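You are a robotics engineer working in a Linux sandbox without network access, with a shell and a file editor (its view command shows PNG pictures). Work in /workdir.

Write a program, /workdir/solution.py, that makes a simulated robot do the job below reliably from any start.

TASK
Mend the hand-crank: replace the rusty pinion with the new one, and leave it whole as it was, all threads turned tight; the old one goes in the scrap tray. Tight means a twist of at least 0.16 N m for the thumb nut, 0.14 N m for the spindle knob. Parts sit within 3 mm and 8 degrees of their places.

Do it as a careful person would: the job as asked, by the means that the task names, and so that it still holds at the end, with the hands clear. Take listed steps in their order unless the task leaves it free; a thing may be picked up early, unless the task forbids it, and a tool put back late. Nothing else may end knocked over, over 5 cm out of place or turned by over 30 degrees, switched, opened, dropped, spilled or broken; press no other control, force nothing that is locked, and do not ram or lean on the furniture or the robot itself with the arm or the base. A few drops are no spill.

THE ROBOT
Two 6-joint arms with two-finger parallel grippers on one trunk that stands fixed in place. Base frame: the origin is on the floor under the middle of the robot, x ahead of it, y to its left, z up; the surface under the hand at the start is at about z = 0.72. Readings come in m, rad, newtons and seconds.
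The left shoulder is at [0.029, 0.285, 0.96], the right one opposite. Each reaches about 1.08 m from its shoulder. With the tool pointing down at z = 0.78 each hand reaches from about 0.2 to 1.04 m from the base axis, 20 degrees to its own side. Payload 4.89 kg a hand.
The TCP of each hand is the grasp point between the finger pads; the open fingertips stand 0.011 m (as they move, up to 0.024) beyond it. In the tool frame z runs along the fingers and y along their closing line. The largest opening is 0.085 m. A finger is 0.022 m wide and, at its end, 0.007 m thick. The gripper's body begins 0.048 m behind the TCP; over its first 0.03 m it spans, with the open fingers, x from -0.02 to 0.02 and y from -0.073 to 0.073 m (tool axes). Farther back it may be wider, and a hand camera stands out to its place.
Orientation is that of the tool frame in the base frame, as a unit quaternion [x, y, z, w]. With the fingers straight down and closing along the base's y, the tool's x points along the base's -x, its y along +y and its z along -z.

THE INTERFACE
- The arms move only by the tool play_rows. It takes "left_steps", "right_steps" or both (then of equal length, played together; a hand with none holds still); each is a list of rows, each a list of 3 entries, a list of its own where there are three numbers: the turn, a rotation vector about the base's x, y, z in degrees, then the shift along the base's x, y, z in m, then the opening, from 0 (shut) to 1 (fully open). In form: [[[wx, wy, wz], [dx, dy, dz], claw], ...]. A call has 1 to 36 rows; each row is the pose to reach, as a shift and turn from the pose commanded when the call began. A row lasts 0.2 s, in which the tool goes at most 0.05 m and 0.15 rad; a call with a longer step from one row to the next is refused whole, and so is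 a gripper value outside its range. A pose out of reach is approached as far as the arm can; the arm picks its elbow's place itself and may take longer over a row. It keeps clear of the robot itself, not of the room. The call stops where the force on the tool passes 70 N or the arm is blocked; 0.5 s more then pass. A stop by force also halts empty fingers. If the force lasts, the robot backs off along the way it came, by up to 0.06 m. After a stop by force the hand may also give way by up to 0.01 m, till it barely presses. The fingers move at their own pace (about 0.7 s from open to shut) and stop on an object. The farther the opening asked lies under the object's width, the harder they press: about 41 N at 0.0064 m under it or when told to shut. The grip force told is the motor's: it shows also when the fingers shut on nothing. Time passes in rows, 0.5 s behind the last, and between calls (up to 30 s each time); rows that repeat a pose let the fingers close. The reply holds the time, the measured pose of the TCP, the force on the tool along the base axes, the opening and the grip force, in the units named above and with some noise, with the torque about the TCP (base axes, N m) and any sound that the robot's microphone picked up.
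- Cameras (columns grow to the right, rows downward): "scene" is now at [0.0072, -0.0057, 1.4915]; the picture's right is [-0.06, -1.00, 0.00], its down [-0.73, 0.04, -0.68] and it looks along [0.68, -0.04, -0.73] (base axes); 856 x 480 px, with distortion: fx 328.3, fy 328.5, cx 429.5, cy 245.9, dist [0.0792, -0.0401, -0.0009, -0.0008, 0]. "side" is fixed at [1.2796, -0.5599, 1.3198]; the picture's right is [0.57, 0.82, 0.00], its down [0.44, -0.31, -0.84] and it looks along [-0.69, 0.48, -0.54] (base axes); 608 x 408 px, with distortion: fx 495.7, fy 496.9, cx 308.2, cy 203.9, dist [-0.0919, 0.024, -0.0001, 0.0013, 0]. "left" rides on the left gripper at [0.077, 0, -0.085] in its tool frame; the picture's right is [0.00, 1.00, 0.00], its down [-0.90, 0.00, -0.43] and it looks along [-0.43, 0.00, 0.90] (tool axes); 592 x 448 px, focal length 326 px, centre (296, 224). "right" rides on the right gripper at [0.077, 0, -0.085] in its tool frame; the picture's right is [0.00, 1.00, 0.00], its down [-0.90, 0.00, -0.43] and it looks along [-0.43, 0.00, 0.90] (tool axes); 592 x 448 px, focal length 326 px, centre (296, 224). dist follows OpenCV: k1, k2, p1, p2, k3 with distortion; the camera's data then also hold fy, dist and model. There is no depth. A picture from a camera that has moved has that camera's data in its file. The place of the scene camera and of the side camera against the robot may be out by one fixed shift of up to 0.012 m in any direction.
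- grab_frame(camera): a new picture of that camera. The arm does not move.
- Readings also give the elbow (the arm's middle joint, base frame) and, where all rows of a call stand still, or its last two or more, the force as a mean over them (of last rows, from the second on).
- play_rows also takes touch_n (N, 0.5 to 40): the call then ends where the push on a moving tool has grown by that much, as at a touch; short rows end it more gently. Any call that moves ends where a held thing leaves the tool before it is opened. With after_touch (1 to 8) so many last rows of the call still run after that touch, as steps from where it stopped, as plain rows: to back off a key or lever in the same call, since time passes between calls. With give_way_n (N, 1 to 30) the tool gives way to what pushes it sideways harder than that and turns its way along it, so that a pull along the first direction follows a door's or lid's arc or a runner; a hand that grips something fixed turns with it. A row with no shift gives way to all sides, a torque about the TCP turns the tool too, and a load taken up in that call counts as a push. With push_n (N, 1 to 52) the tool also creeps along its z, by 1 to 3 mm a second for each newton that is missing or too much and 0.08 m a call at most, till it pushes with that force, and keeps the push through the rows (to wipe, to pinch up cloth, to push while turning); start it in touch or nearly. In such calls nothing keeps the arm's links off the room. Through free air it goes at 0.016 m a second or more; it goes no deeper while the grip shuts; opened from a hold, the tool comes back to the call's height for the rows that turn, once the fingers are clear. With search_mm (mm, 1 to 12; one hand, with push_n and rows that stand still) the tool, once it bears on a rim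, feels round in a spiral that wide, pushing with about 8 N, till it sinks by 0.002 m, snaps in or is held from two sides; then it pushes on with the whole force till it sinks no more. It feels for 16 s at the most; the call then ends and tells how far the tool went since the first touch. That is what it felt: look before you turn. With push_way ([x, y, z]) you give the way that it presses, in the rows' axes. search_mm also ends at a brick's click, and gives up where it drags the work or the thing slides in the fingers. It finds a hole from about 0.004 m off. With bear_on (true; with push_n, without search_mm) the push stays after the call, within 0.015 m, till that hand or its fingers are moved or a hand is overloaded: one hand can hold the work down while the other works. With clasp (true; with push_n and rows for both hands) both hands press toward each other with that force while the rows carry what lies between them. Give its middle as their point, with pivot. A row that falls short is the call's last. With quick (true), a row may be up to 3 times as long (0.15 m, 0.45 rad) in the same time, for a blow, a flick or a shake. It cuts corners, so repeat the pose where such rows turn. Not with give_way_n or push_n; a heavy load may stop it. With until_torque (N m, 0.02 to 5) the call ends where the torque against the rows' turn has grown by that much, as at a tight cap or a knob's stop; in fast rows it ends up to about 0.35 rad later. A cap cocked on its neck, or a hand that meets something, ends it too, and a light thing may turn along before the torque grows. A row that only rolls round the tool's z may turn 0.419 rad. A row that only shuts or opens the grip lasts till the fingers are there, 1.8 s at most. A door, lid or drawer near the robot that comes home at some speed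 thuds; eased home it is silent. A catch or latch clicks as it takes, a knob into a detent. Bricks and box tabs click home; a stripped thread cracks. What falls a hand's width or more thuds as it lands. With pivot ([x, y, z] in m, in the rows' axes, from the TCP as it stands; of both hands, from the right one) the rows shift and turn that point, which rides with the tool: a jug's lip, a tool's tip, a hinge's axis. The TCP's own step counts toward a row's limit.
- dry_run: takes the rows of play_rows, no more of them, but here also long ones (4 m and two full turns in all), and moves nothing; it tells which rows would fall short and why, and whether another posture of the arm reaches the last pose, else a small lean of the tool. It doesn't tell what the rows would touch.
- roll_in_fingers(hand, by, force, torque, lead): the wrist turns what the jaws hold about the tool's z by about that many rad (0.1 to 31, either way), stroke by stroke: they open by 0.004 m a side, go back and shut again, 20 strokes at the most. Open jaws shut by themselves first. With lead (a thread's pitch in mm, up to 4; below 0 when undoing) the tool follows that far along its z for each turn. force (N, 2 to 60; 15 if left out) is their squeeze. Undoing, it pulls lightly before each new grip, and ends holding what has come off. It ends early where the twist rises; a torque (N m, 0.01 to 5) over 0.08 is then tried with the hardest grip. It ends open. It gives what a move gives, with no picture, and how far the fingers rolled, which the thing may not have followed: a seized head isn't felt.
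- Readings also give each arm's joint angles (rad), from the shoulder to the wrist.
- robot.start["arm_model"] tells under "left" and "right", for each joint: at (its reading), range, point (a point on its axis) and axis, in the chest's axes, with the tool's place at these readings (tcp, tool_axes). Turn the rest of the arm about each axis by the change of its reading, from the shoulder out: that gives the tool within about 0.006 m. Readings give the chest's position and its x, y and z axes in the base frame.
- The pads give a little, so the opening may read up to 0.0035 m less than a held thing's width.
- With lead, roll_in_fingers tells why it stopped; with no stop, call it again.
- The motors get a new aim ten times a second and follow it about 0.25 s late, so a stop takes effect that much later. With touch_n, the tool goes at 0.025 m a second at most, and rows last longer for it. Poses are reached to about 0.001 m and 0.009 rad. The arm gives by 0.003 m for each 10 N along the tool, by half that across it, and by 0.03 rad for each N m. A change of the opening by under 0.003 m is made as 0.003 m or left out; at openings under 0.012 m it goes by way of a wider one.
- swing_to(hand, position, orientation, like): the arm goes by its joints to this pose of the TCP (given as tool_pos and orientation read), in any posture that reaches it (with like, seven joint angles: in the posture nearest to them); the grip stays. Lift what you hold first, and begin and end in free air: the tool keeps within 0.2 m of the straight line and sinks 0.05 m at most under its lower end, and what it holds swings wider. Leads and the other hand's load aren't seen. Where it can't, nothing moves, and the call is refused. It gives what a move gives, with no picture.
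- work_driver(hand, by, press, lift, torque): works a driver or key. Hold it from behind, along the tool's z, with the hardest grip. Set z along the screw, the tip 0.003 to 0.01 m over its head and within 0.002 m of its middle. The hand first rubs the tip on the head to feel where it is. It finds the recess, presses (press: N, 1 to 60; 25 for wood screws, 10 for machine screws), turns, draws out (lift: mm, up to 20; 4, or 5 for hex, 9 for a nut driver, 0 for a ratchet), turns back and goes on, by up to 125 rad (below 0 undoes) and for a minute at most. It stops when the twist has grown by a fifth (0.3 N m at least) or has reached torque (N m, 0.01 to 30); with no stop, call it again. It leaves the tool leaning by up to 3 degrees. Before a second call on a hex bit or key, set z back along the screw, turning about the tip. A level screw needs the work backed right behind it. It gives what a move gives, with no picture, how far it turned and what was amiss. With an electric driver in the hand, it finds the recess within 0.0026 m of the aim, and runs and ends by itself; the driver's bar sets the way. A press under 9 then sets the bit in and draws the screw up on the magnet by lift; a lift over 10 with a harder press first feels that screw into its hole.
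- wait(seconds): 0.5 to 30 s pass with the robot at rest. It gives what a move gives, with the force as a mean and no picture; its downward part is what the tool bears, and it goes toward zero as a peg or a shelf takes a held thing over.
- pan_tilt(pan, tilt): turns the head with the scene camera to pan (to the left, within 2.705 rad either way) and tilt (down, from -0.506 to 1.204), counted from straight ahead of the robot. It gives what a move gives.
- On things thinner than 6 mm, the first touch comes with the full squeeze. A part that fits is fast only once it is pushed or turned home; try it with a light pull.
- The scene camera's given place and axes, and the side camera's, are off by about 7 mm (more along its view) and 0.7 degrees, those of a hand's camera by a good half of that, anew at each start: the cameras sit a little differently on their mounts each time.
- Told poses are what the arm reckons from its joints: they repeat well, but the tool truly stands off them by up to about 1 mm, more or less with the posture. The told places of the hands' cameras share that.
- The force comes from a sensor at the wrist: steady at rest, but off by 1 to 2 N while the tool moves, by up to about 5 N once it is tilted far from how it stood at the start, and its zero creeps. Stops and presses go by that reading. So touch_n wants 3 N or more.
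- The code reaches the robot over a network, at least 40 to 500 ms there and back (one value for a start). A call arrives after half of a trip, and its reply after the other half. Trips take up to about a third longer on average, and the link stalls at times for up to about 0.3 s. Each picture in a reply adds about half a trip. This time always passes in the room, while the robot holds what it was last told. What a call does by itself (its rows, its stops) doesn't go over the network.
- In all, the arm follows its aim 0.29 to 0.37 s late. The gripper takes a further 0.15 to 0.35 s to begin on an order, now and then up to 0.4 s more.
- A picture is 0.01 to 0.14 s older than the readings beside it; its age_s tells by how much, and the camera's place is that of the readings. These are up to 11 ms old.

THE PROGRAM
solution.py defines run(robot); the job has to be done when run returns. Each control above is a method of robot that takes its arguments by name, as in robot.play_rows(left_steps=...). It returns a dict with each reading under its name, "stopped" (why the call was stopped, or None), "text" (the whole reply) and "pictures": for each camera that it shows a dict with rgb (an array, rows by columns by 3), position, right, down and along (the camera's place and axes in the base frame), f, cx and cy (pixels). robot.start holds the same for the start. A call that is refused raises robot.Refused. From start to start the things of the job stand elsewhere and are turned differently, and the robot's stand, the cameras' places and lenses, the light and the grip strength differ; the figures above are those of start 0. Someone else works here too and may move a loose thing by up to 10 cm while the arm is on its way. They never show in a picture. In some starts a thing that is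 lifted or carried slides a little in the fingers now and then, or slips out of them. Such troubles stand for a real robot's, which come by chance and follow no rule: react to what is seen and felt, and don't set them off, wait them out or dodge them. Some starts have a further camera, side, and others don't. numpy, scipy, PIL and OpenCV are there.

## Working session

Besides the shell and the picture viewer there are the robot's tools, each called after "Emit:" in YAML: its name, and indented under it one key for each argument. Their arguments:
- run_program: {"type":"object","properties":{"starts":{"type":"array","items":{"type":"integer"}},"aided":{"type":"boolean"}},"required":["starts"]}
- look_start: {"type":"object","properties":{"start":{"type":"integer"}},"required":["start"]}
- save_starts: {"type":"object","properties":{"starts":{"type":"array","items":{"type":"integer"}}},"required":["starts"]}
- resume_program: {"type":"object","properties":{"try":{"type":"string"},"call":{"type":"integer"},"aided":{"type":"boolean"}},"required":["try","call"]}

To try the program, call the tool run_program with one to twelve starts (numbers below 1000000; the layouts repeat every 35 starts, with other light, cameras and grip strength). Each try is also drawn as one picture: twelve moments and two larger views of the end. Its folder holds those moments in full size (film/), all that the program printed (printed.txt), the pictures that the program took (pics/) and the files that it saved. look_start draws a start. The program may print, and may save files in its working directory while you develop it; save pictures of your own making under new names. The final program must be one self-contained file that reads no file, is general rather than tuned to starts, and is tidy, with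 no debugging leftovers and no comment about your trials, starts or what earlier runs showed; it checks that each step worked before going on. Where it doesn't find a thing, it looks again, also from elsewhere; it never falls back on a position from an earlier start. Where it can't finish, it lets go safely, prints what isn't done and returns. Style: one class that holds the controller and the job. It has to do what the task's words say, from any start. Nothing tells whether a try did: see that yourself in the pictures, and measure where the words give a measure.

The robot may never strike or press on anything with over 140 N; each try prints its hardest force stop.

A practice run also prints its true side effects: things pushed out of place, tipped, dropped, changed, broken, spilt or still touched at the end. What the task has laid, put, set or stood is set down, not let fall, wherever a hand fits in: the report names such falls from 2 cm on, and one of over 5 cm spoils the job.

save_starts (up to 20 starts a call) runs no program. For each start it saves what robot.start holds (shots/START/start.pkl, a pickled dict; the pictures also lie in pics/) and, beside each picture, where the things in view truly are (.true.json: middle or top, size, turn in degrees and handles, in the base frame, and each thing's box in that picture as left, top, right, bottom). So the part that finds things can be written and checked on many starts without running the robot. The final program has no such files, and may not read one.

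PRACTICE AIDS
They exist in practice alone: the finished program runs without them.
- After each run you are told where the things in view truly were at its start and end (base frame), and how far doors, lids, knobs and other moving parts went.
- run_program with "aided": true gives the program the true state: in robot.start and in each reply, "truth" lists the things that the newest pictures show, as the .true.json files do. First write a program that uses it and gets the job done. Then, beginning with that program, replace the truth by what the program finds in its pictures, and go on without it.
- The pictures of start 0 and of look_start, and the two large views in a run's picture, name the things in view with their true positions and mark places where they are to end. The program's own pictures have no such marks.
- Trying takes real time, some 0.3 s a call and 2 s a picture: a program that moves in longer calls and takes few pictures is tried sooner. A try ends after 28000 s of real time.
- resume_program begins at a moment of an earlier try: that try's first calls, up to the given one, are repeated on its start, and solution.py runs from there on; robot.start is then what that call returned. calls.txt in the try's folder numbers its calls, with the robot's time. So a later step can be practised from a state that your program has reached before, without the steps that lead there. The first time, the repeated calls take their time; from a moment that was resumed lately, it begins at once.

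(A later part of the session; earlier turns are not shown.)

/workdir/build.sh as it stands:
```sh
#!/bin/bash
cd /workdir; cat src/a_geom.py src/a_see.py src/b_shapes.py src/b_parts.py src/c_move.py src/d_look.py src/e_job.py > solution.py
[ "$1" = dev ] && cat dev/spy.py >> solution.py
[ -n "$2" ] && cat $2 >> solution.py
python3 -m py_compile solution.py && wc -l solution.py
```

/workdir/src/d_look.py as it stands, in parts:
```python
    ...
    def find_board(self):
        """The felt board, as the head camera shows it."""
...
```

```bash
cd /workdir && cat src/d_look.py
```

```text
    # ---- Looking ----

    def picture(self, camera=None):
        camera = camera or self.side
        self.call('wait', seconds=0.8)
        shot = self.robot.grab_frame(camera=camera)['pictures'][camera]
        return make_view(shot, self.mount[camera], moved(self.hand, fingers(self.reading('finger_gap')))[1])

    def look_round(self, point, ways):
        """Pictures of a point from those of the (turn, lean, distance) ways that the arm can manage."""
        self.opening[self.side] = WIDE_OPEN
        heading, views = self.posture(shift(*point)).heading, []
        for yaw, tip, distance in ways:
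            options = [(abs(aside) / 30 + back * 20 + higher * 20,
                        shift(z=higher) @ shift(*point) @ turn(z=heading) @ shift(-back) @ turn(z=yaw + aside)
                        @ turn(y=-tip) @ shift(*apply(turn(y=-15), distance * UP) - CAMERA))
                       for aside in (-20, 0, 20) for back in (0, 0.02, 0.04, 0.07, 0.1, 0.14) for higher in (0, 0.04)]
            try:
                hand = self.choose(options, WIDE_OPEN)
            except RuntimeError:
                continue
            self.travel(hand)
            views.append(self.picture())
        return views

    def find_board(self):
        """The felt board, as the head camera shows it."""
        for pan, tilt in ((0, 0.8), (0.4, 0.9), (-0.4, 0.9), (0, 1.1), (0, 0.5)):
            self.call('pan_tilt', pan=pan, tilt=tilt)
            view = self.picture('scene')
            ground = shift(0.8, 0, self.felt)
            cells = apply(ground, lattice(0.6, 0.01))
            pixels, shown = project(view, cells)
            green = greenness(sample(view.lab, pixels)[0]) * shown
            middles = cells[green > 0.5 * np.percentile(green, 95)] - ground[:3, 3]
            near_green = KDTree(middles).query(cells - ground[:3, 3], 250)[0][:, -1] < 0.15
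            if near_green.any():
                board, quality = locate([view], BOARD, [ground @ turn(z=yaw) for yaw in range(-135, 45, 3)],
                                        cells[near_green] - ground[:3, 3], 0.01, (9, 9, 9, 1, 1, 3))
                if quality > SURE:
                    self.board = shift(*board[:2, 3], self.felt) @ turn(z=yaw_of(board))
                    return
        raise RuntimeError('the felt board is nowhere to be seen')

    def overview(self, point):
        """A picture of the board's whole width from high up, as nearly abreast of a point as can be."""
        self.opening[self.side] = WIDE_OPEN
        along = apply(inv(self.board), point)[0]
        options = [(abs(x - along) * 10, self.board @ shift(x, -0.055, 0.33) @ turn(z=90))
                   for x in np.arange(-0.3, 0.31, 0.02)]
        self.travel(self.choose(options, WIDE_OPEN))
        return self.picture()

    def search_board(self, view, shape, turns=360):
        """The likeliest place of a large, upright thing on the board, and its match."""
        offsets = lattice(BOARD_SIZE[0], 0.01)
        offsets = offsets[np.abs(offsets[:, 1]) < BOARD_SIZE[1]] @ self.board[:3, :3].T
        return locate([view], shape, [self.board @ turn(z=yaw) for yaw in range(0, turns, 10)], offsets, 0.01, FLAT)

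    def find_large(self, name, shape):
        """Look for the crank or the tray from above, from one place after another."""
        last = self.at.get(name, self.board)[:3, 3]
        for along in (0, 0.15, -0.15, 0.3, -0.3):
            view = self.overview(last + along * self.board[:3, 0])
            pose, quality = self.search_board(view, shape)
            if quality > SURE:
                self.at[name] = pose
                return view
        raise RuntimeError(f'the {name} is nowhere to be seen')

    def map_surroundings(self, view):
        """Note what the arm must stay off: the leaflet beside the board and whatever lies beyond its ends."""
        stands = [self.board @ turn(z=side) @ shift(y=BOARD_SIZE[1] + 0.05) @ turn(z=yaw)
                  for side in (0, 180) for yaw in range(-18, 19, 3)]
        offsets = lattice(0.2, 0.008)
        offsets = offsets[np.abs(offsets[:, 1]) < 0.05] @ self.board[:3, :3].T
        leaflet, quality = locate([view], LEAFLET, stands, offsets, 0.008, FLAT)
        sheet = np.mgrid[-0.23:0.24:0.02, 0:0.33:0.02, 0.015:0.016].reshape(3, -1).T
        ends = np.mgrid[BOARD_SIZE[0] + 0.05:0.6:0.02, -0.2:0.21:0.02, 0.09:0.1].reshape(3, -1).T
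        self.surroundings = apply(self.board, np.vstack([ends, ends * (-1, 1, 1)]))
        if quality > SURE / 2:
            self.surroundings = np.vstack([self.surroundings, apply(leaflet @ LEAFLET_SHEET, sheet)])

    def calibrate(self):
        """Find how the hand's camera truly sits, from pictures of the crank taken all round it."""
        crank, plate = self.crank(), self.at['plate']
        ways = ((150, 0, 0.23), (75, 0, 0.23), (40, 22, 0.23), (0, 0, 0.3), (-40, 22, 0.23), (-150, 0, 0.23),
                (-75, 0, 0.23))
        views = self.look_round(apply(plate, 0.023 * UP), ways)
        sightings = [(view, *locate([view], crank, [plate], lattice(0.03, 0.003, (-0.01, 0, 0.01)), 0.003,
                                    (5, 5, 8, 1, 1, 3))) for view in views]
        sightings = [(view, inv(view.camera) @ pose) for view, pose, quality in sightings if quality > SURE]
        if len(sightings) < 5:
            raise RuntimeError('the crank is not where it was')
        points = crank[0][::40, 0]

        def changed(numbers):
            return shift(*numbers[:3] * MM) @ turn(*numbers[3:6]), plate @ shift(*numbers[6:9] * MM) @ turn(z=numbers[9])

        def misses(numbers):
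            mount, pose = changed(numbers)
            return np.ravel([apply(inv(view.camera @ mount) @ pose, points) - apply(seen, points)
                             for view, seen in sightings]) / MM

        solution = least_squares(misses, np.zeros(10))
        if np.std(solution.fun) > 0.8:
            raise RuntimeError('the pictures of the crank disagree')
        mount, plate = changed(solution.x)
        views = [view for view, _ in sightings]
        told = views[0].camera
        for view in views:
            view.camera = view.camera @ mount
        self.at['plate'] = fit(views, crank, plate, (5, 5, 3, 0, 0, 3), (3, 3, 2, 2, 2, 2), (5, 5, 5, 1, 1, 1))
        self.mount[self.side] = self.mount[self.side] @ inv(told) @ views[0].camera
        self.board[2, 3] = self.at['plate'][2, 3]

    def follow_crank(self, view):
        """Make sure of the plate's place from a close picture."""
        if self.held:
            view = SimpleNamespace(**vars(view))
            view.screens = view.screens + moved(self.pose_of(self.held), SHAPES[self.held])[1]
        pose, quality = locate([view], self.crank(), [self.at['plate']], lattice(0.006, 0.002), 0.002, FLAT)
        if quality < SURE:
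            self.crank_lost = True
            raise RuntimeError('the crank is not where it was')
        self.at['plate'] = pose
        self.at['plate'] = fit([view], self.on_crank('plate'), pose, (1, 1, 0, 0, 0, 1), (2, 2, 2))

    def follow_mounted(self, views, name, play, turns=(0,), heights=(0.0,)):
        """Measure how a part sits on the crank; tell its match."""
        poses = [self.pose_of(name) @ turn(z=yaw) for yaw in turns]
        pose, quality = locate(views, self.on_crank(name), poses, lattice(0, 1, heights), 0.001, play)
        if quality > SURE:
            self.mounted[name] = inv(self.at['plate']) @ pose
        return quality

    def has_colour(self, views, name, pose):
        """Whether what is seen at a pose has the colour of the part."""
        if not PARTS[name].hue:
            return True
        points = SHAPES[name][0][:, 0]
        points = apply(pose, (points + 2 * points.mean(0)) / 3)
        colours = np.vstack([sample(view.lab, project(view, points)[0])[0] for view in views])
        low, high = PARTS[name].hue
        return low < np.degrees(np.arctan2(colours[:, 2].mean(), colours[:, 1].mean())) < high

    def strays(self, view, name):
        """Places on and beside the board where something small lies that no other known thing explains."""
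        ground = cv2.cvtColor(cv2.medianBlur(view.rgb, 51).astype(np.float32) / 255, cv2.COLOR_RGB2Lab)
        odd = (norm((view.lab - ground) * (0.6, 1, 1), axis=2) > 10).astype(np.uint8)
        odd = cv2.morphologyEx(odd, cv2.MORPH_CLOSE, np.ones((3, 3)))
        depth = cv2.GaussianBlur(cv2.distanceTransform(odd, cv2.DIST_L2, 5), (0, 0), 1.5)
        rows, columns = np.nonzero((depth > 4.2) & (depth == ndimage.maximum_filter(depth, 21)))
        places = cast(view, np.c_[columns, rows], self.felt + 0.008)
        near_board = (np.abs(apply(inv(self.board), places)[:, :2]) < BOARD_SIZE + 0.1).all(1)
        known = hidden(places, view.camera[:3, 3], self.things(name)[1] + view.screens, 0.004)
        apart = KDTree(self.surroundings[:, :2]).query(places[:, :2])[0] > 0.015
        return list(places[near_board & apart & ~known])

    def inspect(self, name, point, reach):
        """Look closely round a point for a part, however it lies; tell whether it is there."""
        shape = SHAPES[name]
        size = norm(shape[0][:, 0], axis=1).max()
        views = self.look_round(point, [(yaw, 0, 0.17 + size / 2) for yaw in (90, 0, -90)])
        if len(views) < 2:
            return False
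        for view in views:
            view.screens = view.screens + self.things(name)[1]
        found = [locate(views, shape, poses, offsets + (*point[:2], 0), step, FREE)
                 for poses, offsets, step in self.resting_places(name, reach)]
        pose, quality = max(found, key=lambda entry: entry[1])
        if quality < SURE or not self.has_colour(views, name, pose):
            return False
        self.at[name] = pose
        return True

    def resting_places(self, name, reach):
        points = SHAPES[name][0][:, 0]
        turns = [turn(z=yaw) for yaw in (range(0, 360, 10) if PARTS[name].sides < 8 else (0, 10, 20))]
        leans = [np.eye(4)]
        if PARTS[name].sides == 8:
            leans += [lean(towards, 28) for towards in range(0, 360, 30)]
        poses = [tipped @ turned for tipped in leans for turned in turns]
        poses = [shift(*-apply(pose, points).mean(0)[:2], self.felt - apply(pose, points)[:, 2].min()) @ pose
                 for pose in poses]
        return [(poses, lattice(reach, 0.002, (-BOARD_HEIGHT, -BOARD_HEIGHT / 2, 0)), 0.002)]

    def find(self, name):
        """Find a loose part: first where it was last, then wherever something unexplained lies."""
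        last = self.at.pop(name, None)
        middle = self.at['plate'][:3, 3] if last is None else apply(last, SHAPES[name][0][:, 0].mean(0))
        if last is not None and self.inspect(name, np.r_[middle[:2], self.felt + 0.01], 0.03):
            return
        visited = [-UP]
        for along in (-0.1, 0.15, -0.3):
            view = self.overview(middle + along * self.board[:3, 0])
            if PARTS[name].sides < 8:
                pose = self.search_board(view, SHAPES[name])[0]
                places = [apply(pose, SHAPES[name][0][:, 0].mean(0))]
            else:
                places = sorted(self.strays(view, name), key=lambda place: norm(place - middle)
                                + (not self.has_colour([view], name, shift(*place - 0.01 * UP))))
            for place in places[:4]:
                if norm(np.array(visited) - place, axis=1).min() > 0.015:
                    visited.append(place)
                    if self.inspect(name, place, 0.016):
                        return
        raise RuntimeError(f'the {name} is nowhere to be seen')

    def free_spot(self, name, view):
        """The hand pose that lays a part on free felt near the crank, with room kept for larger ones."""
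        cell = 0.005
        grid = np.mgrid[-BOARD_SIZE[0]:BOARD_SIZE[0]:cell, -BOARD_SIZE[1]:BOARD_SIZE[1]:cell, 0:1][..., 0]
        cells = apply(self.board, grid.reshape(3, -1).T)
        pixels, shown = project(view, cells)
        green = sample(ndimage.minimum_filter(cv2.GaussianBlur(greenness(view.lab), (0, 0), 1), 3), pixels)[0]
        free = shown & (green > 0.45 * np.percentile(green[shown], 70))
        spots = cells.reshape(*grid.shape[1:], 3)[::2, ::2].reshape(-1, 3)
        waiting = [other for other in ('cover', 'crank arm') if other in self.mounted and 'new pinion' not in self.mounted]
        for other in waiting + [name]:
            piece = PARTS[other]
            gap = min(piece.width + 0.018, WIDE_OPEN)
            room = ndimage.distance_transform_edt(np.pad(free.reshape(grid.shape[1:]), 1))[1:-1, 1:-1] * cell
            tips = apply(piece.grip, [(0, gap / 2 + 0.008, 0), (0, -gap / 2 - 0.008, 0)])
            outline = np.vstack([piece.shape[0][::12, 0], tips])
            options = []
            for yaw in yaw_of(self.board) + np.arange(0, 360, 30):
                places = apply(inv(self.board), spots[:, None] + apply(turn(z=yaw), outline))
                margin = ndimage.map_coordinates(room, ((places[..., :2] + BOARD_SIZE) / cell).T, order=1).min(0)
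                cost = 3 * norm(spots - self.at['plate'][:3, 3], axis=1) + 3 * np.maximum(1 - margin / 0.032, 0)
                options += [(cost[i], shift(*spots[i]) @ turn(z=yaw) @ piece.grip) for i in np.flatnonzero(margin > 0.009)]
            hand = self.choose(options, gap, other)
            if other == name:
                return hand
            taken = KDTree(apply(hand @ inv(piece.grip), outline)[:, :2])
            free = free & (taken.query(cells[:, :2])[0] > 0.01)
```

```bash
cd /workdir && cat src/e_job.py dev/spy.py
```

```text
    # ---- Handling parts ----

    def hold(self, name, pose):
        """Shut the fingers on a part that is at a pose."""
        self.set_gap(0)
        if abs(self.reading('finger_gap') - PARTS[name].width) > 0.004:
            self.failed.append(self.hand)
            self.set_gap(min(PARTS[name].width + 0.018, WIDE_OPEN))
            raise RuntimeError(f'the fingers missed the {name}')
        self.mounted.pop(name, None)
        self.at.pop(name, None)
        self.held, self.in_hand = name, inv(self.hand) @ pose

    def give_up(self):
        """Count the held part as loose, at the place where it now is."""
        name = self.held
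        self.at[name], self.held = self.pose_of(name), None
        return name

    def release(self):
        """Open the fingers and draw them back along the tool."""
        if self.held:
            self.give_up()
        self.set_gap(min(self.reading('finger_gap') + 0.012, WIDE_OPEN))
        self.glide(self.hand @ shift(z=HOVER), 0.008)

    def grasp_pose(self, name, pose):
        piece = PARTS[name]
        options = [(0, pose @ turn(z=360 * i / piece.sides) @ piece.grip) for i in range(piece.sides)]
        options.append((1, pose @ piece.grip @ turn(z=180)))
        return self.choose(options, min(piece.width + 0.018, WIDE_OPEN), name)

    def reach_for(self, name, grasp):
        """Bring the open fingers down round a part."""
        self.set_gap(min(PARTS[name].width + 0.018, WIDE_OPEN))
        self.glide(grasp @ shift(z=0.03), 0.01)
        if self.feel(grasp, 0.003) > 0.003:
            self.failed.append(grasp)
            raise RuntimeError(f'something keeps the fingers from the {name}')
        self.settle(grasp)

    def unscrew(self, name, grasp):
        piece = PARTS[name]
        for _ in range(8):
            stopped = self.call('roll_in_fingers', hand=self.side, by=-25, lead=-piece.pitch, force=25,
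                                torque=BREAK_LOOSE)
            self.opening[self.side] = self.reading('finger_gap')
            if 'come off' in stopped:
                return
            if 'nothing' in stopped:
                break
            height = min(self.hand[2, 3], grasp[2, 3] + piece.entry)
            self.glide(shift(*grasp[:2, 3], height) @ turn(z=yaw_of(self.hand)))
        raise RuntimeError(f'the {name} has not come off its thread')

    def take_from_crank(self, name):
        """Undo a part if it is threaded, and lift it off its pin."""
        piece = PARTS[name]
        self.opening[self.side] = WIDE_OPEN
        grip = inv(self.pose_of(name)) @ self.grasp_pose(name, self.pose_of(name))
        self.travel(shift(z=HOVER + piece.entry) @ self.pose_of(name) @ grip)
        view = self.picture()
        self.follow_crank(view)
        if name == 'crank arm':
            self.follow_mounted([view], name, (0.5, 0.5, 1, 6, 2, 5), range(-30, 31, 5))
        grasp = self.pose_of(name) @ grip
        self.reach_for(name, grasp)
        if piece.pitch:
            self.unscrew(name, grasp)
            self.hold(name, shift(*apply(self.pose_of(name), piece.entry * UP)) @ turn(z=yaw_of(self.hand)))
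            self.rise(0.012)
        else:
            self.hold(name, self.pose_of(name))
            upright = shift(z=0.002) @ self.at['plate'] @ piece.seat @ grip
            self.glide(upright, 0.002)
            if self.glide(shift(z=piece.entry + 0.005) @ upright, 0.004, touch_n=10):
                raise RuntimeError(f'the {name} sticks')

    def pick_up(self, name):
        """Take a loose part by its proper grip and lift it."""
        piece = PARTS[name]
        self.opening[self.side] = WIDE_OPEN
        for _ in range(3):
            if name in self.at:
                grip = inv(self.at[name]) @ self.grasp_pose(name, self.at[name])
                self.travel(self.at[name] @ grip @ shift(z=HOVER))
                view = self.picture()
                play = (3, 3, 0, 0, 0, 5 * piece.keyed)
                pose, quality = locate([view], piece.shape, [self.at[name]], lattice(0.003, 0.0015), 0.0015, play)
                if quality > SURE:
                    break
            self.find(name)
        else:
            raise RuntimeError(f'the {name} does not stay where it is seen')
        self.at[name] = pose
        self.reach_for(name, pose @ grip)
        self.hold(name, pose)
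        self.measure_hold(self.picture())
        self.rise(0.02)

    def measure_hold(self, view):
        """See where the part sits between the fingers; tell how far that is from where it sat."""
        piece, hand = PARTS[self.held], self.hand
        frame = hand @ shift(*self.in_hand[:3, 3])
        shape = moved(inv(frame) @ self.pose_of(self.held), piece.shape)
        turns = (-10, 0, 10) if piece.shape is PINION else (0,)
        pose, quality = locate([view], shape, [frame @ turn(z=yaw) for yaw in turns],
                               lattice(0.003, 0.001) @ hand[:3, :3].T, 0.001, (2, 2, 0, 0, 0, 8 * piece.keyed))
        if quality < SURE:
            return np.inf
        self.in_hand = inv(hand) @ pose @ inv(frame) @ self.pose_of(self.held)
        return norm(pose[:3, 3] - frame[:3, 3])

    def set_down(self, hand):
        """Carry the held part to a hand pose, lower it until it stands and let go."""
        self.travel(shift(z=0.015) @ hand)
        if self.feel(hand, beyond=0.008) > 0.012:
            self.failed.append(hand)
        self.release()

    def insert(self, name):
        """Put the held part over its pin and lower it home, or onto the start of its thread."""
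        piece = PARTS[name]
        gear = yaw_of(self.mounted['gear'])
        seat = piece.seat @ turn(z={'new pinion': -3 * gear, 'crank arm': gear}.get(name, 0))
        turns = range(0, 360, 30) if piece.sides == 8 else (0,)
        options = [(0, self.at['plate'] @ seat @ turn(z=yaw) @ inv(self.in_hand)) for yaw in turns]
        hand = self.choose(options, min(piece.width + 0.012, WIDE_OPEN))
        seat = inv(self.at['plate']) @ hand @ self.in_hand
        self.travel(shift(z=piece.entry + 0.03) @ hand)
        view = self.picture()
        if self.measure_hold(view) > 0.0005:
            raise RuntimeError(f'the {name} has slid in the fingers')
        self.follow_crank(view)
        home = self.at['plate'] @ seat @ inv(self.in_hand)
        over = shift(z=piece.entry + 0.004) @ home
        self.feel(over, 0.003)
        self.settle(over)
        if piece.pitch:
            self.feel(shift(z=piece.entry) @ home, 0.0006, 0.003)
        else:
            for yaw in (0, 5, -5, 10, -10, 15):
                goal = self.at['plate'] @ seat @ turn(z=yaw) @ inv(self.in_hand)
                if yaw:
                    self.glide(shift(z=short + 0.003) @ goal, 0.002, rest=2)
                short = self.feel(goal, beyond=0.002)
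                if short < 0.0025:
                    break
            else:
                raise RuntimeError(f'the {name} does not go home')
        self.mounted[name], self.held = inv(self.at['plate']) @ self.pose_of(name), None

    def tighten(self, name):
        piece = PARTS[name]
        home = self.at['plate'] @ piece.seat @ piece.grip
        for _ in range(6):
            before = self.hand[2, 3]
            stopped = self.call('roll_in_fingers', hand=self.side, by=25, lead=piece.pitch, force=20, torque=TIGHT)
            self.opening[self.side] = self.reading('finger_gap')
            if 'torque' in stopped:
                return
            if 'nothing' in stopped:
                break
            height = max(before - 2.6 * piece.pitch * MM, home[2, 3])
            self.glide(shift(*home[:2, 3], height) @ turn(z=yaw_of(self.hand)))
        raise RuntimeError(f'the {name} has not come tight')

    # ---- The job ----

    def prepare(self):
        """Find the crank, choose the arm, and true up that arm's camera."""
        for self.side in OUTWARD:
            self.park()
        self.find_board()
        self.mounted = {name: PARTS[name].seat for name in (*OVER_THE_PINION, 'rusty pinion')}
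        self.mounted['gear'] = shift(SPINDLE * MM, 0, 0.016)
        self.map_surroundings(self.find_large('plate', self.crank()))
        spare = {side: self.spare_reach(self.at['plate'], side) for side in OUTWARD}
        if spare['right'] < min(spare['left'], 0.025):
            self.park()
            self.side = 'left'
            self.find_large('plate', self.crank())
        self.calibrate()
        view = self.find_large('plate', self.crank())
        self.board = fit([view], BOARD, self.board, (15, 15, 0, 0, 0, 3), (12, 8, 5, 3, 2))
        self.map_surroundings(view)
        self.find_large('tray', TRAY)
        self.find('new pinion')

    def spare_reach(self, plate, side=None):
        return min(self.posture(plate @ piece.seat @ piece.grip, side).spare for piece in PARTS.values())

    def draw_near(self):
        """Slide the crank by its knob until the arm reaches all of its parts with ease."""
        plate = self.at['plate']
        if self.spare_reach(plate) > 0.016:
            return
        outline = apply(plate, PLATE[0][::4, 0])
        others = KDTree(self.things('plate', *self.mounted)[0][len(BOARD[0]):, 0, :2])
        limit = np.maximum(BOARD_SIZE, np.abs(apply(inv(self.board), outline)[:, :2]).max(0))
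        ways = [way for way in sorted(lattice(0.12, 0.004), key=norm)
                if self.spare_reach(shift(*way) @ plate) > 0.021
                and (np.abs(apply(inv(self.board), outline + way)[:, :2]) <= limit).all()
                and others.query((outline + way)[:, :2])[0].min() > 0.008]
        if not ways:
            raise RuntimeError('there is no room to bring the crank within reach')
        grip = inv(self.pose_of('knob')) @ self.grasp_pose('knob', self.pose_of('knob'))
        self.travel(shift(z=HOVER) @ self.pose_of('knob') @ grip)
        self.follow_crank(self.picture())
        self.reach_for('knob', self.pose_of('knob') @ grip)
        self.set_gap(0)
        start = self.hand
        self.glide(shift(z=0.002) @ start)
        self.glide(shift(*ways[0]) @ self.hand, 0.002, rest=2)
        self.glide(shift(z=-0.002) @ self.hand)
        self.release()
        self.find_large('plate', self.crank())
        if self.spare_reach(self.at['plate']) < 0.016:
            raise RuntimeError('the crank is still too far off')

    def take_off(self, name):
        spot = self.free_spot(name, self.find_large('plate', self.crank()))
        if name in self.mounted:
            self.take_from_crank(name)
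        else:
            self.pick_up(name)
        self.set_down(spot)

    def scrap(self, name):
        self.find_large('tray', TRAY)
        if name in self.mounted:
            self.take_from_crank(name)
        else:
            self.pick_up(name)
        tray, points = self.at['tray'], apply(self.in_hand, SHAPES[name][0][:, 0])
        heading, options = self.posture(tray).heading, []
        for tip in range(0, 56, 5):
            for aside in range(-60, 61, 15) if tip else (0,):
                hand = turn(z=heading + aside) @ turn(y=-tip) @ turn(z=0 if tip <= 15 else 90 * OUTWARD[self.side])
                load = apply(hand, points)
                hand = shift(*-load.mean(0)[:2], -load[:, 2].min()) @ hand
                options += [(tip / 25 + abs(aside) / 200 + np.hypot(x, y) * 20, shift(*apply(tray, (x, y, 0.004))) @ hand)
                            for x in (-0.024, -0.012, 0, 0.012, 0.024) for y in (-0.012, 0, 0.012)]
        self.set_down(self.choose(options, 0.03))

    def put_on(self, name):
        piece = PARTS[name]
        if 'cover' not in self.mounted:
            self.travel(self.choose([(0, self.at['plate'] @ shift(z=0.14) @ turn(z=yaw)) for yaw in range(0, 360, 45)], WIDE_OPEN))
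            self.set_gap(WIDE_OPEN)
            view = self.picture()
            self.follow_crank(view)
            self.follow_mounted([view], 'gear', (0.3, 0.3, 0, 0, 0, 3), (-3, 0, 3))
        self.pick_up(name)
        self.insert(name)
        if piece.pitch:
            self.tighten(name)
        self.release()
        self.set_gap(WIDE_OPEN)
        view = self.picture()
        self.mounted[name] = shift(*piece.seat[:3, 3]) @ turn(z=yaw_of(self.mounted[name]))
        self.follow_crank(view)
        self.follow_mounted([view], name, (0.3, 0.3, 3, 3, 3, 3 * piece.keyed), heights=np.arange(0, 0.012, 0.001))

    def attempt(self, step, *arguments):
        for _ in range(2):
            try:
                return step(*arguments)
            except (RuntimeError, self.robot.Refused) as trouble:
                print(trouble)
                raise

    def mend(self):
        steps = [(self.prepare,), (self.draw_near,), *[(self.take_off, name) for name in OVER_THE_PINION],
                 (self.scrap, 'rusty pinion'), *[(self.put_on, name) for name in ('new pinion', *OVER_THE_PINION[::-1])]]
        for step in steps:
            self.attempt(*step)
        self.overview(self.at['plate'][:3, 3])


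def run(robot):
    CrankMender(robot).mend()


# ======== development logging ========
import json, pickle, sys, time, traceback
_log = open('log.txt', 'w')
def log(*a): _log.write(' '.join(str(x) for x in a) + '\n'); _log.flush()
def ps(p): return '(%.1f %.1f %.1f y%.1f t%.1f)' % (*(p[:3, 3] * 1000), yaw_of(p), tilt_of(p))
_NAMES = {id(v): k for k, v in dict(BOARD=BOARD, LEAFLET=LEAFLET, TRAY=TRAY, PINION=PINION, COVER=COVER, ARM=ARM, KNOB=KNOB, NUT=NUT).items()}
_locate = locate
def locate(views, shape, poses, offsets, step, play):
    t = time.process_time(); r = _locate(views, shape, poses, offsets, step, play); f = sys._getframe(1)
    log('    locate', f.f_code.co_name, _NAMES.get(id(shape), f.f_locals.get('name', '')), ps(r[0]), 'q=%.2f' % r[1], 'd', ps(inv(poses[len(poses) // 2]) @ r[0]) if len(offsets) < 200 else '', '%.1fs' % (time.process_time() - t))
    return r
TRUE = {'knob': ('spindle knob', (0, 0, .0075)), 'crank arm': ('crank arm', (0, .0295, .022)), 'rear nut': ('thumb nut', (0, 0, .006)), 'front nut': ('thumb nut', (0, 0, .006)), 'cover': ('gear cover', (.013, 0, .0145)),
        'rusty pinion': ('rusty pinion', (0, 0, .0115)), 'new pinion': ('new pinion', (0, 0, .0115)), 'plate': ('crank back plate', (0, 0, .042)), 'gear': ('large gear', (0, 0, .029)), 'tray': ('scrap tray', (0, 0, .011))}
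class Spy(CrankMender):
    shots = []; notes = []
    def call(s, control, **k):
        try:
            return super().call(control, **k)
        finally:
            r = s.state
            if control != 'wait' or r['stopped'] or 'heard' in r['text']:
                f = sys._getframe(1); names = []
                while f and f.f_code.co_name not in ('attempt', 'mend', 'run'):
                    if f.f_code.co_name not in ('play', 'glide', 'call'): names.append(f.f_code.co_name)
                    f = f.f_back
                extra = [l[:150] for l in r['text'].split('\n') if not l.startswith(('left', 'right', 'clock', 'chest', 'head'))]
                log('  t%.0f %s %s F%s g%.1f/%.0f' % (r['clock'], '<'.join(names[:2]), ps(s.hand), s.reading('contact_force'), s.reading('finger_gap') * 1000, s.reading('grasp_force')), ' / '.join(e for e in extra if 'played' not in e or r['stopped']))
    def picture(s, camera=None):
        grab = s.robot.grab_frame; got = {}
        class R:
            def __getattr__(_, n): return getattr(robot0, n)
            def grab_frame(_, **k): got.update(grab(**k)); return got
        robot0, s.robot = s.robot, R()
        try: v = super().picture(camera)
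        finally: s.robot = robot0
        tr = got.get('truth') or []; out = []
        for n in [*s.at, *s.mounted] + ([s.held] if s.held else []):
            c = [t for t in tr if t['name'] == TRUE[n][0] and 'centre' in t]
            if not c: continue
            p = s.pose_of(n); m = apply(p, TRUE[n][1]); t = min(c, key=lambda t: norm(np.array(t['centre']) - m)); d = (np.array(t['centre']) - m) * 1000
            dy = wrap(t['yaw'] - yaw_of(p), 30 if 'pinion' in n else 180 if n == 'tray' else 360) * (n not in PARTS or PARTS[n].keyed)
            if np.abs(d).max() > (4 if n == 'tray' else 1.6) or abs(dy) > 2 or abs(t['tilt'] - tilt_of(p)) > 2 or n == s.held: out.append('%s%s dy%.0f tilt%d' % (n, np.round(d, 1), dy, t['tilt']))
        log('   PIC', len(s.shots), sys._getframe(1).f_code.co_name, '; '.join(out) if s.mount[s.side][0, 3] else '')
        s.shots.append(dict(by=sys._getframe(1).f_code.co_name, cam=v.camera.copy(), truth=tr, hand=s.hand, gap=s.reading('finger_gap'), vars=pickle.dumps({k: x for k, x in vars(s).items() if k not in ('robot', 'state', 'surroundings')})))
        return v
    def attempt(s, step, *a):
        log('STEP', step.__name__, *a)
        def wrapped(*a):
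            try: return step(*a)
            except Exception as e:
                log('TROUBLE', e); s.notes.append('t%.0f %s: %s' % (s.state['clock'], step.__name__, e)); raise
        return super().attempt(wrapped, *a)
def run(robot):
    m = Spy(robot); t = time.process_time(); w = time.time()
    try: m.mend()
    except Exception: log(traceback.format_exc()); print('CRASH', traceback.format_exc()[-200:])
    finally:
        pickle.dump(m.shots, open('shots.pkl', 'wb')); print('cpu %.0f' % (time.process_time() - t), m.notes)
```

```bash
cd /workdir && ./build.sh dev && ls runs; cat dev/lib.py; cat last.sh; cat truth.py
```

```text
1161 solution.py
003_start0
004_start0
005_start0
006_start0
007_start0
008_start0
009_start0
010_start0
011_start0
012_start0
013_start0
014_start0
015_start15
015_start23
015_start32
import sys; sys.path.insert(0,'/workdir')
from types import SimpleNamespace
for f in('a_geom','a_see','b_shapes','b_parts'): exec(open(f'/workdir/src/{f}.py').read())
import json,glob,pickle,time,truth
def handof(st,side):
    p=shift(*st[side+'_tool_pos']); p[:3,:3]=Rotation.from_quat(st[side+'_orientation']).as_matrix(); return p@turn(y=180)
def readshot(f):
    c=json.load(open(f[:-4]+'.json')); c['rgb']=cv2.imread(f)[:,:,::-1].copy(); return c
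def draw(v,items,scale=1,crop=None,text=None):
    im=cv2.resize(v.rgb[:,:,::-1],None,fx=scale,fy=scale,interpolation=cv2.INTER_CUBIC); al=[]
    for sh,p in items:
        P,D,w=facing_edges(v,sh,p); uv,ok=project(v,P); al.append(uv[ok])
        for q,ww in zip(uv[ok],w[ok]): cv2.circle(im,tuple(np.round(((q+0.5)*scale-0.5)*8).astype(int)),5 if scale<2 else 8,(255,255,0) if ww>0.35 else (255,0,255),-1,cv2.LINE_AA,3)
    if crop and sum(map(len,al)):
        al=np.vstack(al); c=(al.min(0)+al.max(0))/2*scale; r=int(((al.max(0)-al.min(0)).max()/2+10)*scale)
        im=cv2.resize(cv2.getRectSubPix(im,(2*r,2*r),tuple(c)),(crop,crop),interpolation=cv2.INTER_AREA)
    elif crop: im=cv2.resize(im,(crop,crop))
    if text: cv2.putText(im,text,(4,16),0,0.5,(0,255,255),1,cv2.LINE_AA)
    return im
def sheet(ims,cols,out='/workdir/m0.png'):
    ims=list(ims)+[ims[0]*0]*(-len(ims)%cols); cv2.imwrite(out,np.vstack([np.hstack(ims[i:i+cols]) for i in range(0,len(ims),cols)]))
#!/bin/bash
# usage: last.sh nimages cols scale
R=$(ls -d runs/*/ | sort | tail -1); echo $R
cut -c1-260 $R/log.txt; tail -5 $R/printed.txt
python3 mont.py m0.png ${2:-3} ${3:-1.0} $(ls $R/pics/*.png | tail -n ${1:-6})
import json,glob,pickle,numpy as np
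def load(s):
    T={}
    for f in sorted(glob.glob(f'/workdir/shots/{s}/pics/*.true.json')):
        for t in json.load(open(f))['things']:
            n=t['name']
            if 'top' in t: n+=' top'
            if n in T and 'size' in T[n]: continue
            T[n]=t
    return T
```

Emit:
run_program:
  starts: [0]
  aided: true

```text
start 0: the program ran to its end; ended at 10 s after 7 calls; force stops 0; side effects: none; picture: runs/016_start0/film.png
truly, at the start (base frame, m): crank back plate middle [0.71, -0.102, 0.769], turned 34.0 degrees; large gear middle [0.699, -0.109, 0.772], turned 34.0 degrees; new pinion middle [0.551, -0.199, 0.738], turned 106.0 degrees; gear cover middle [0.71, -0.102, 0.758], turned 34.0 degrees; crank arm middle [0.682, -0.084, 0.807], turned 34.0 degrees; thumb nut middle [0.651, -0.141, 0.778], turned 34.0 degrees; thumb nut middle [0.769, -0.062, 0.778], turned 34.0 degrees; spindle knob middle [0.699, -0.109, 0.809], turned 34.0 degrees; scrap tray top [0.906, -0.069, 0.731], turned 33.0 degrees; crank leaflet middle [0.814, 0.183, 0.853], turned -7.0 degrees; green felt board middle [0.773, -0.094, 0.73], turned -6.0 degrees; scrap tray middle [0.906, -0.069, 0.738], turned 33.0 degrees; teal pile middle [0.31, -0.023, 0.77], turned -6.0 degrees
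truly, at the end (base frame, m): crank back plate middle [0.71, -0.102, 0.769], turned 34.0 degrees; large gear middle [0.699, -0.109, 0.772], turned 34.0 degrees; new pinion middle [0.551, -0.199, 0.738], turned 106.0 degrees; gear cover middle [0.71, -0.102, 0.758], turned 34.0 degrees; crank arm middle [0.682, -0.084, 0.807], turned 34.0 degrees; thumb nut middle [0.651, -0.141, 0.778], turned 34.0 degrees; thumb nut middle [0.769, -0.062, 0.778], turned 34.0 degrees; spindle knob middle [0.699, -0.109, 0.809], turned 34.0 degrees; scrap tray top [0.906, -0.069, 0.731], turned 33.0 degrees
CRASH ~~~~~~~~~~~~^^^^^^
  File "solution.py", line 435, in pose_of
    return self.at['plate'] @ self.mounted[name] if name in self.mounted else self.at[name]
           ~~~~~~~^^^^^^^^^
KeyError: 'plate'

cpu 2 ["t10 prepare: 'plate'"]
```

```bash
cd /workdir && python3 - <<'E'
import re
p='src/e_job.py'; s=open(p).read()
s=s.replace("        self.find_board()\n","        self.find_board()\n        self.at['plate'] = self.board.copy()\n")
open(p,'w').write(s)
E
./build.sh dev
```

```text
1162 solution.py
```

Emit:
run_program:
  starts: [0]
  aided: true

```text
start 0: the program ran to its end; ended at 1027 s after 264 calls; force stops 0; side effects: hc cover is still touched; picture: runs/017_start0/film.png
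truly, at the start (base frame, m): crank back plate middle [0.71, -0.102, 0.769], turned 34.0 degrees; large gear middle [0.699, -0.109, 0.772], turned 34.0 degrees; new pinion middle [0.551, -0.199, 0.738], turned 106.0 degrees; gear cover middle [0.71, -0.102, 0.758], turned 34.0 degrees; crank arm middle [0.682, -0.084, 0.807], turned 34.0 degrees; thumb nut middle [0.651, -0.141, 0.778], turned 34.0 degrees; thumb nut middle [0.769, -0.062, 0.778], turned 34.0 degrees; spindle knob middle [0.699, -0.109, 0.809], turned 34.0 degrees; scrap tray top [0.906, -0.069, 0.731], turned 33.0 degrees; crank leaflet middle [0.814, 0.183, 0.853], turned -7.0 degrees; green felt board middle [0.773, -0.094, 0.73], turned -6.0 degrees; scrap tray middle [0.906, -0.069, 0.738], turned 33.0 degrees; teal pile middle [0.31, -0.023, 0.77], turned -6.0 degrees
truly, at the end (base frame, m): crank back plate middle [0.71, -0.102, 0.769], turned 34.0 degrees; large gear middle [0.699, -0.11, 0.772], turned 33.0 degrees; new pinion middle [0.739, -0.083, 0.754], turned 139.0 degrees; gear cover middle [0.709, -0.103, 0.829], turned 34.0 degrees; crank arm middle [0.835, -0.176, 0.749], turned -97.0 degrees; thumb nut middle [0.652, -0.005, 0.733], turned -37.0 degrees; thumb nut middle [0.594, -0.171, 0.733], turned 56.0 degrees; spindle knob middle [0.486, -0.149, 0.734], turned 45.0 degrees; rusty pinion middle [0.905, -0.07, 0.742], turned 37.0 degrees; scrap tray top [0.906, -0.069, 0.731], turned 33.0 degrees; green felt board middle [0.773, -0.094, 0.73], turned -6.0 degrees; scrap tray middle [0.906, -0.069, 0.738], turned 33.0 degrees; crank leaflet middle [0.814, 0.183, 0.853], turned -7.0 degrees; teal pile middle [0.31, -0.023, 0.77], turned -6.0 degrees; folded baby t-shirt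 middle [0.312, -0.016, 0.75], turned -5.0 degrees; folded baby t-shirt middle [0.31, -0.02, 0.73], turned -7.0 degrees
the crank is not where it was
CRASH self.follow_crank(view)
    ~~~~~~~~~~~~~~~~~^^^^^^
  File "solution.py", line 707, in follow_crank
    raise RuntimeError('the crank is not where it was')
RuntimeError: the crank is not where it was

cpu 20 ['t1026 put_on: the crank is not where it was']
```

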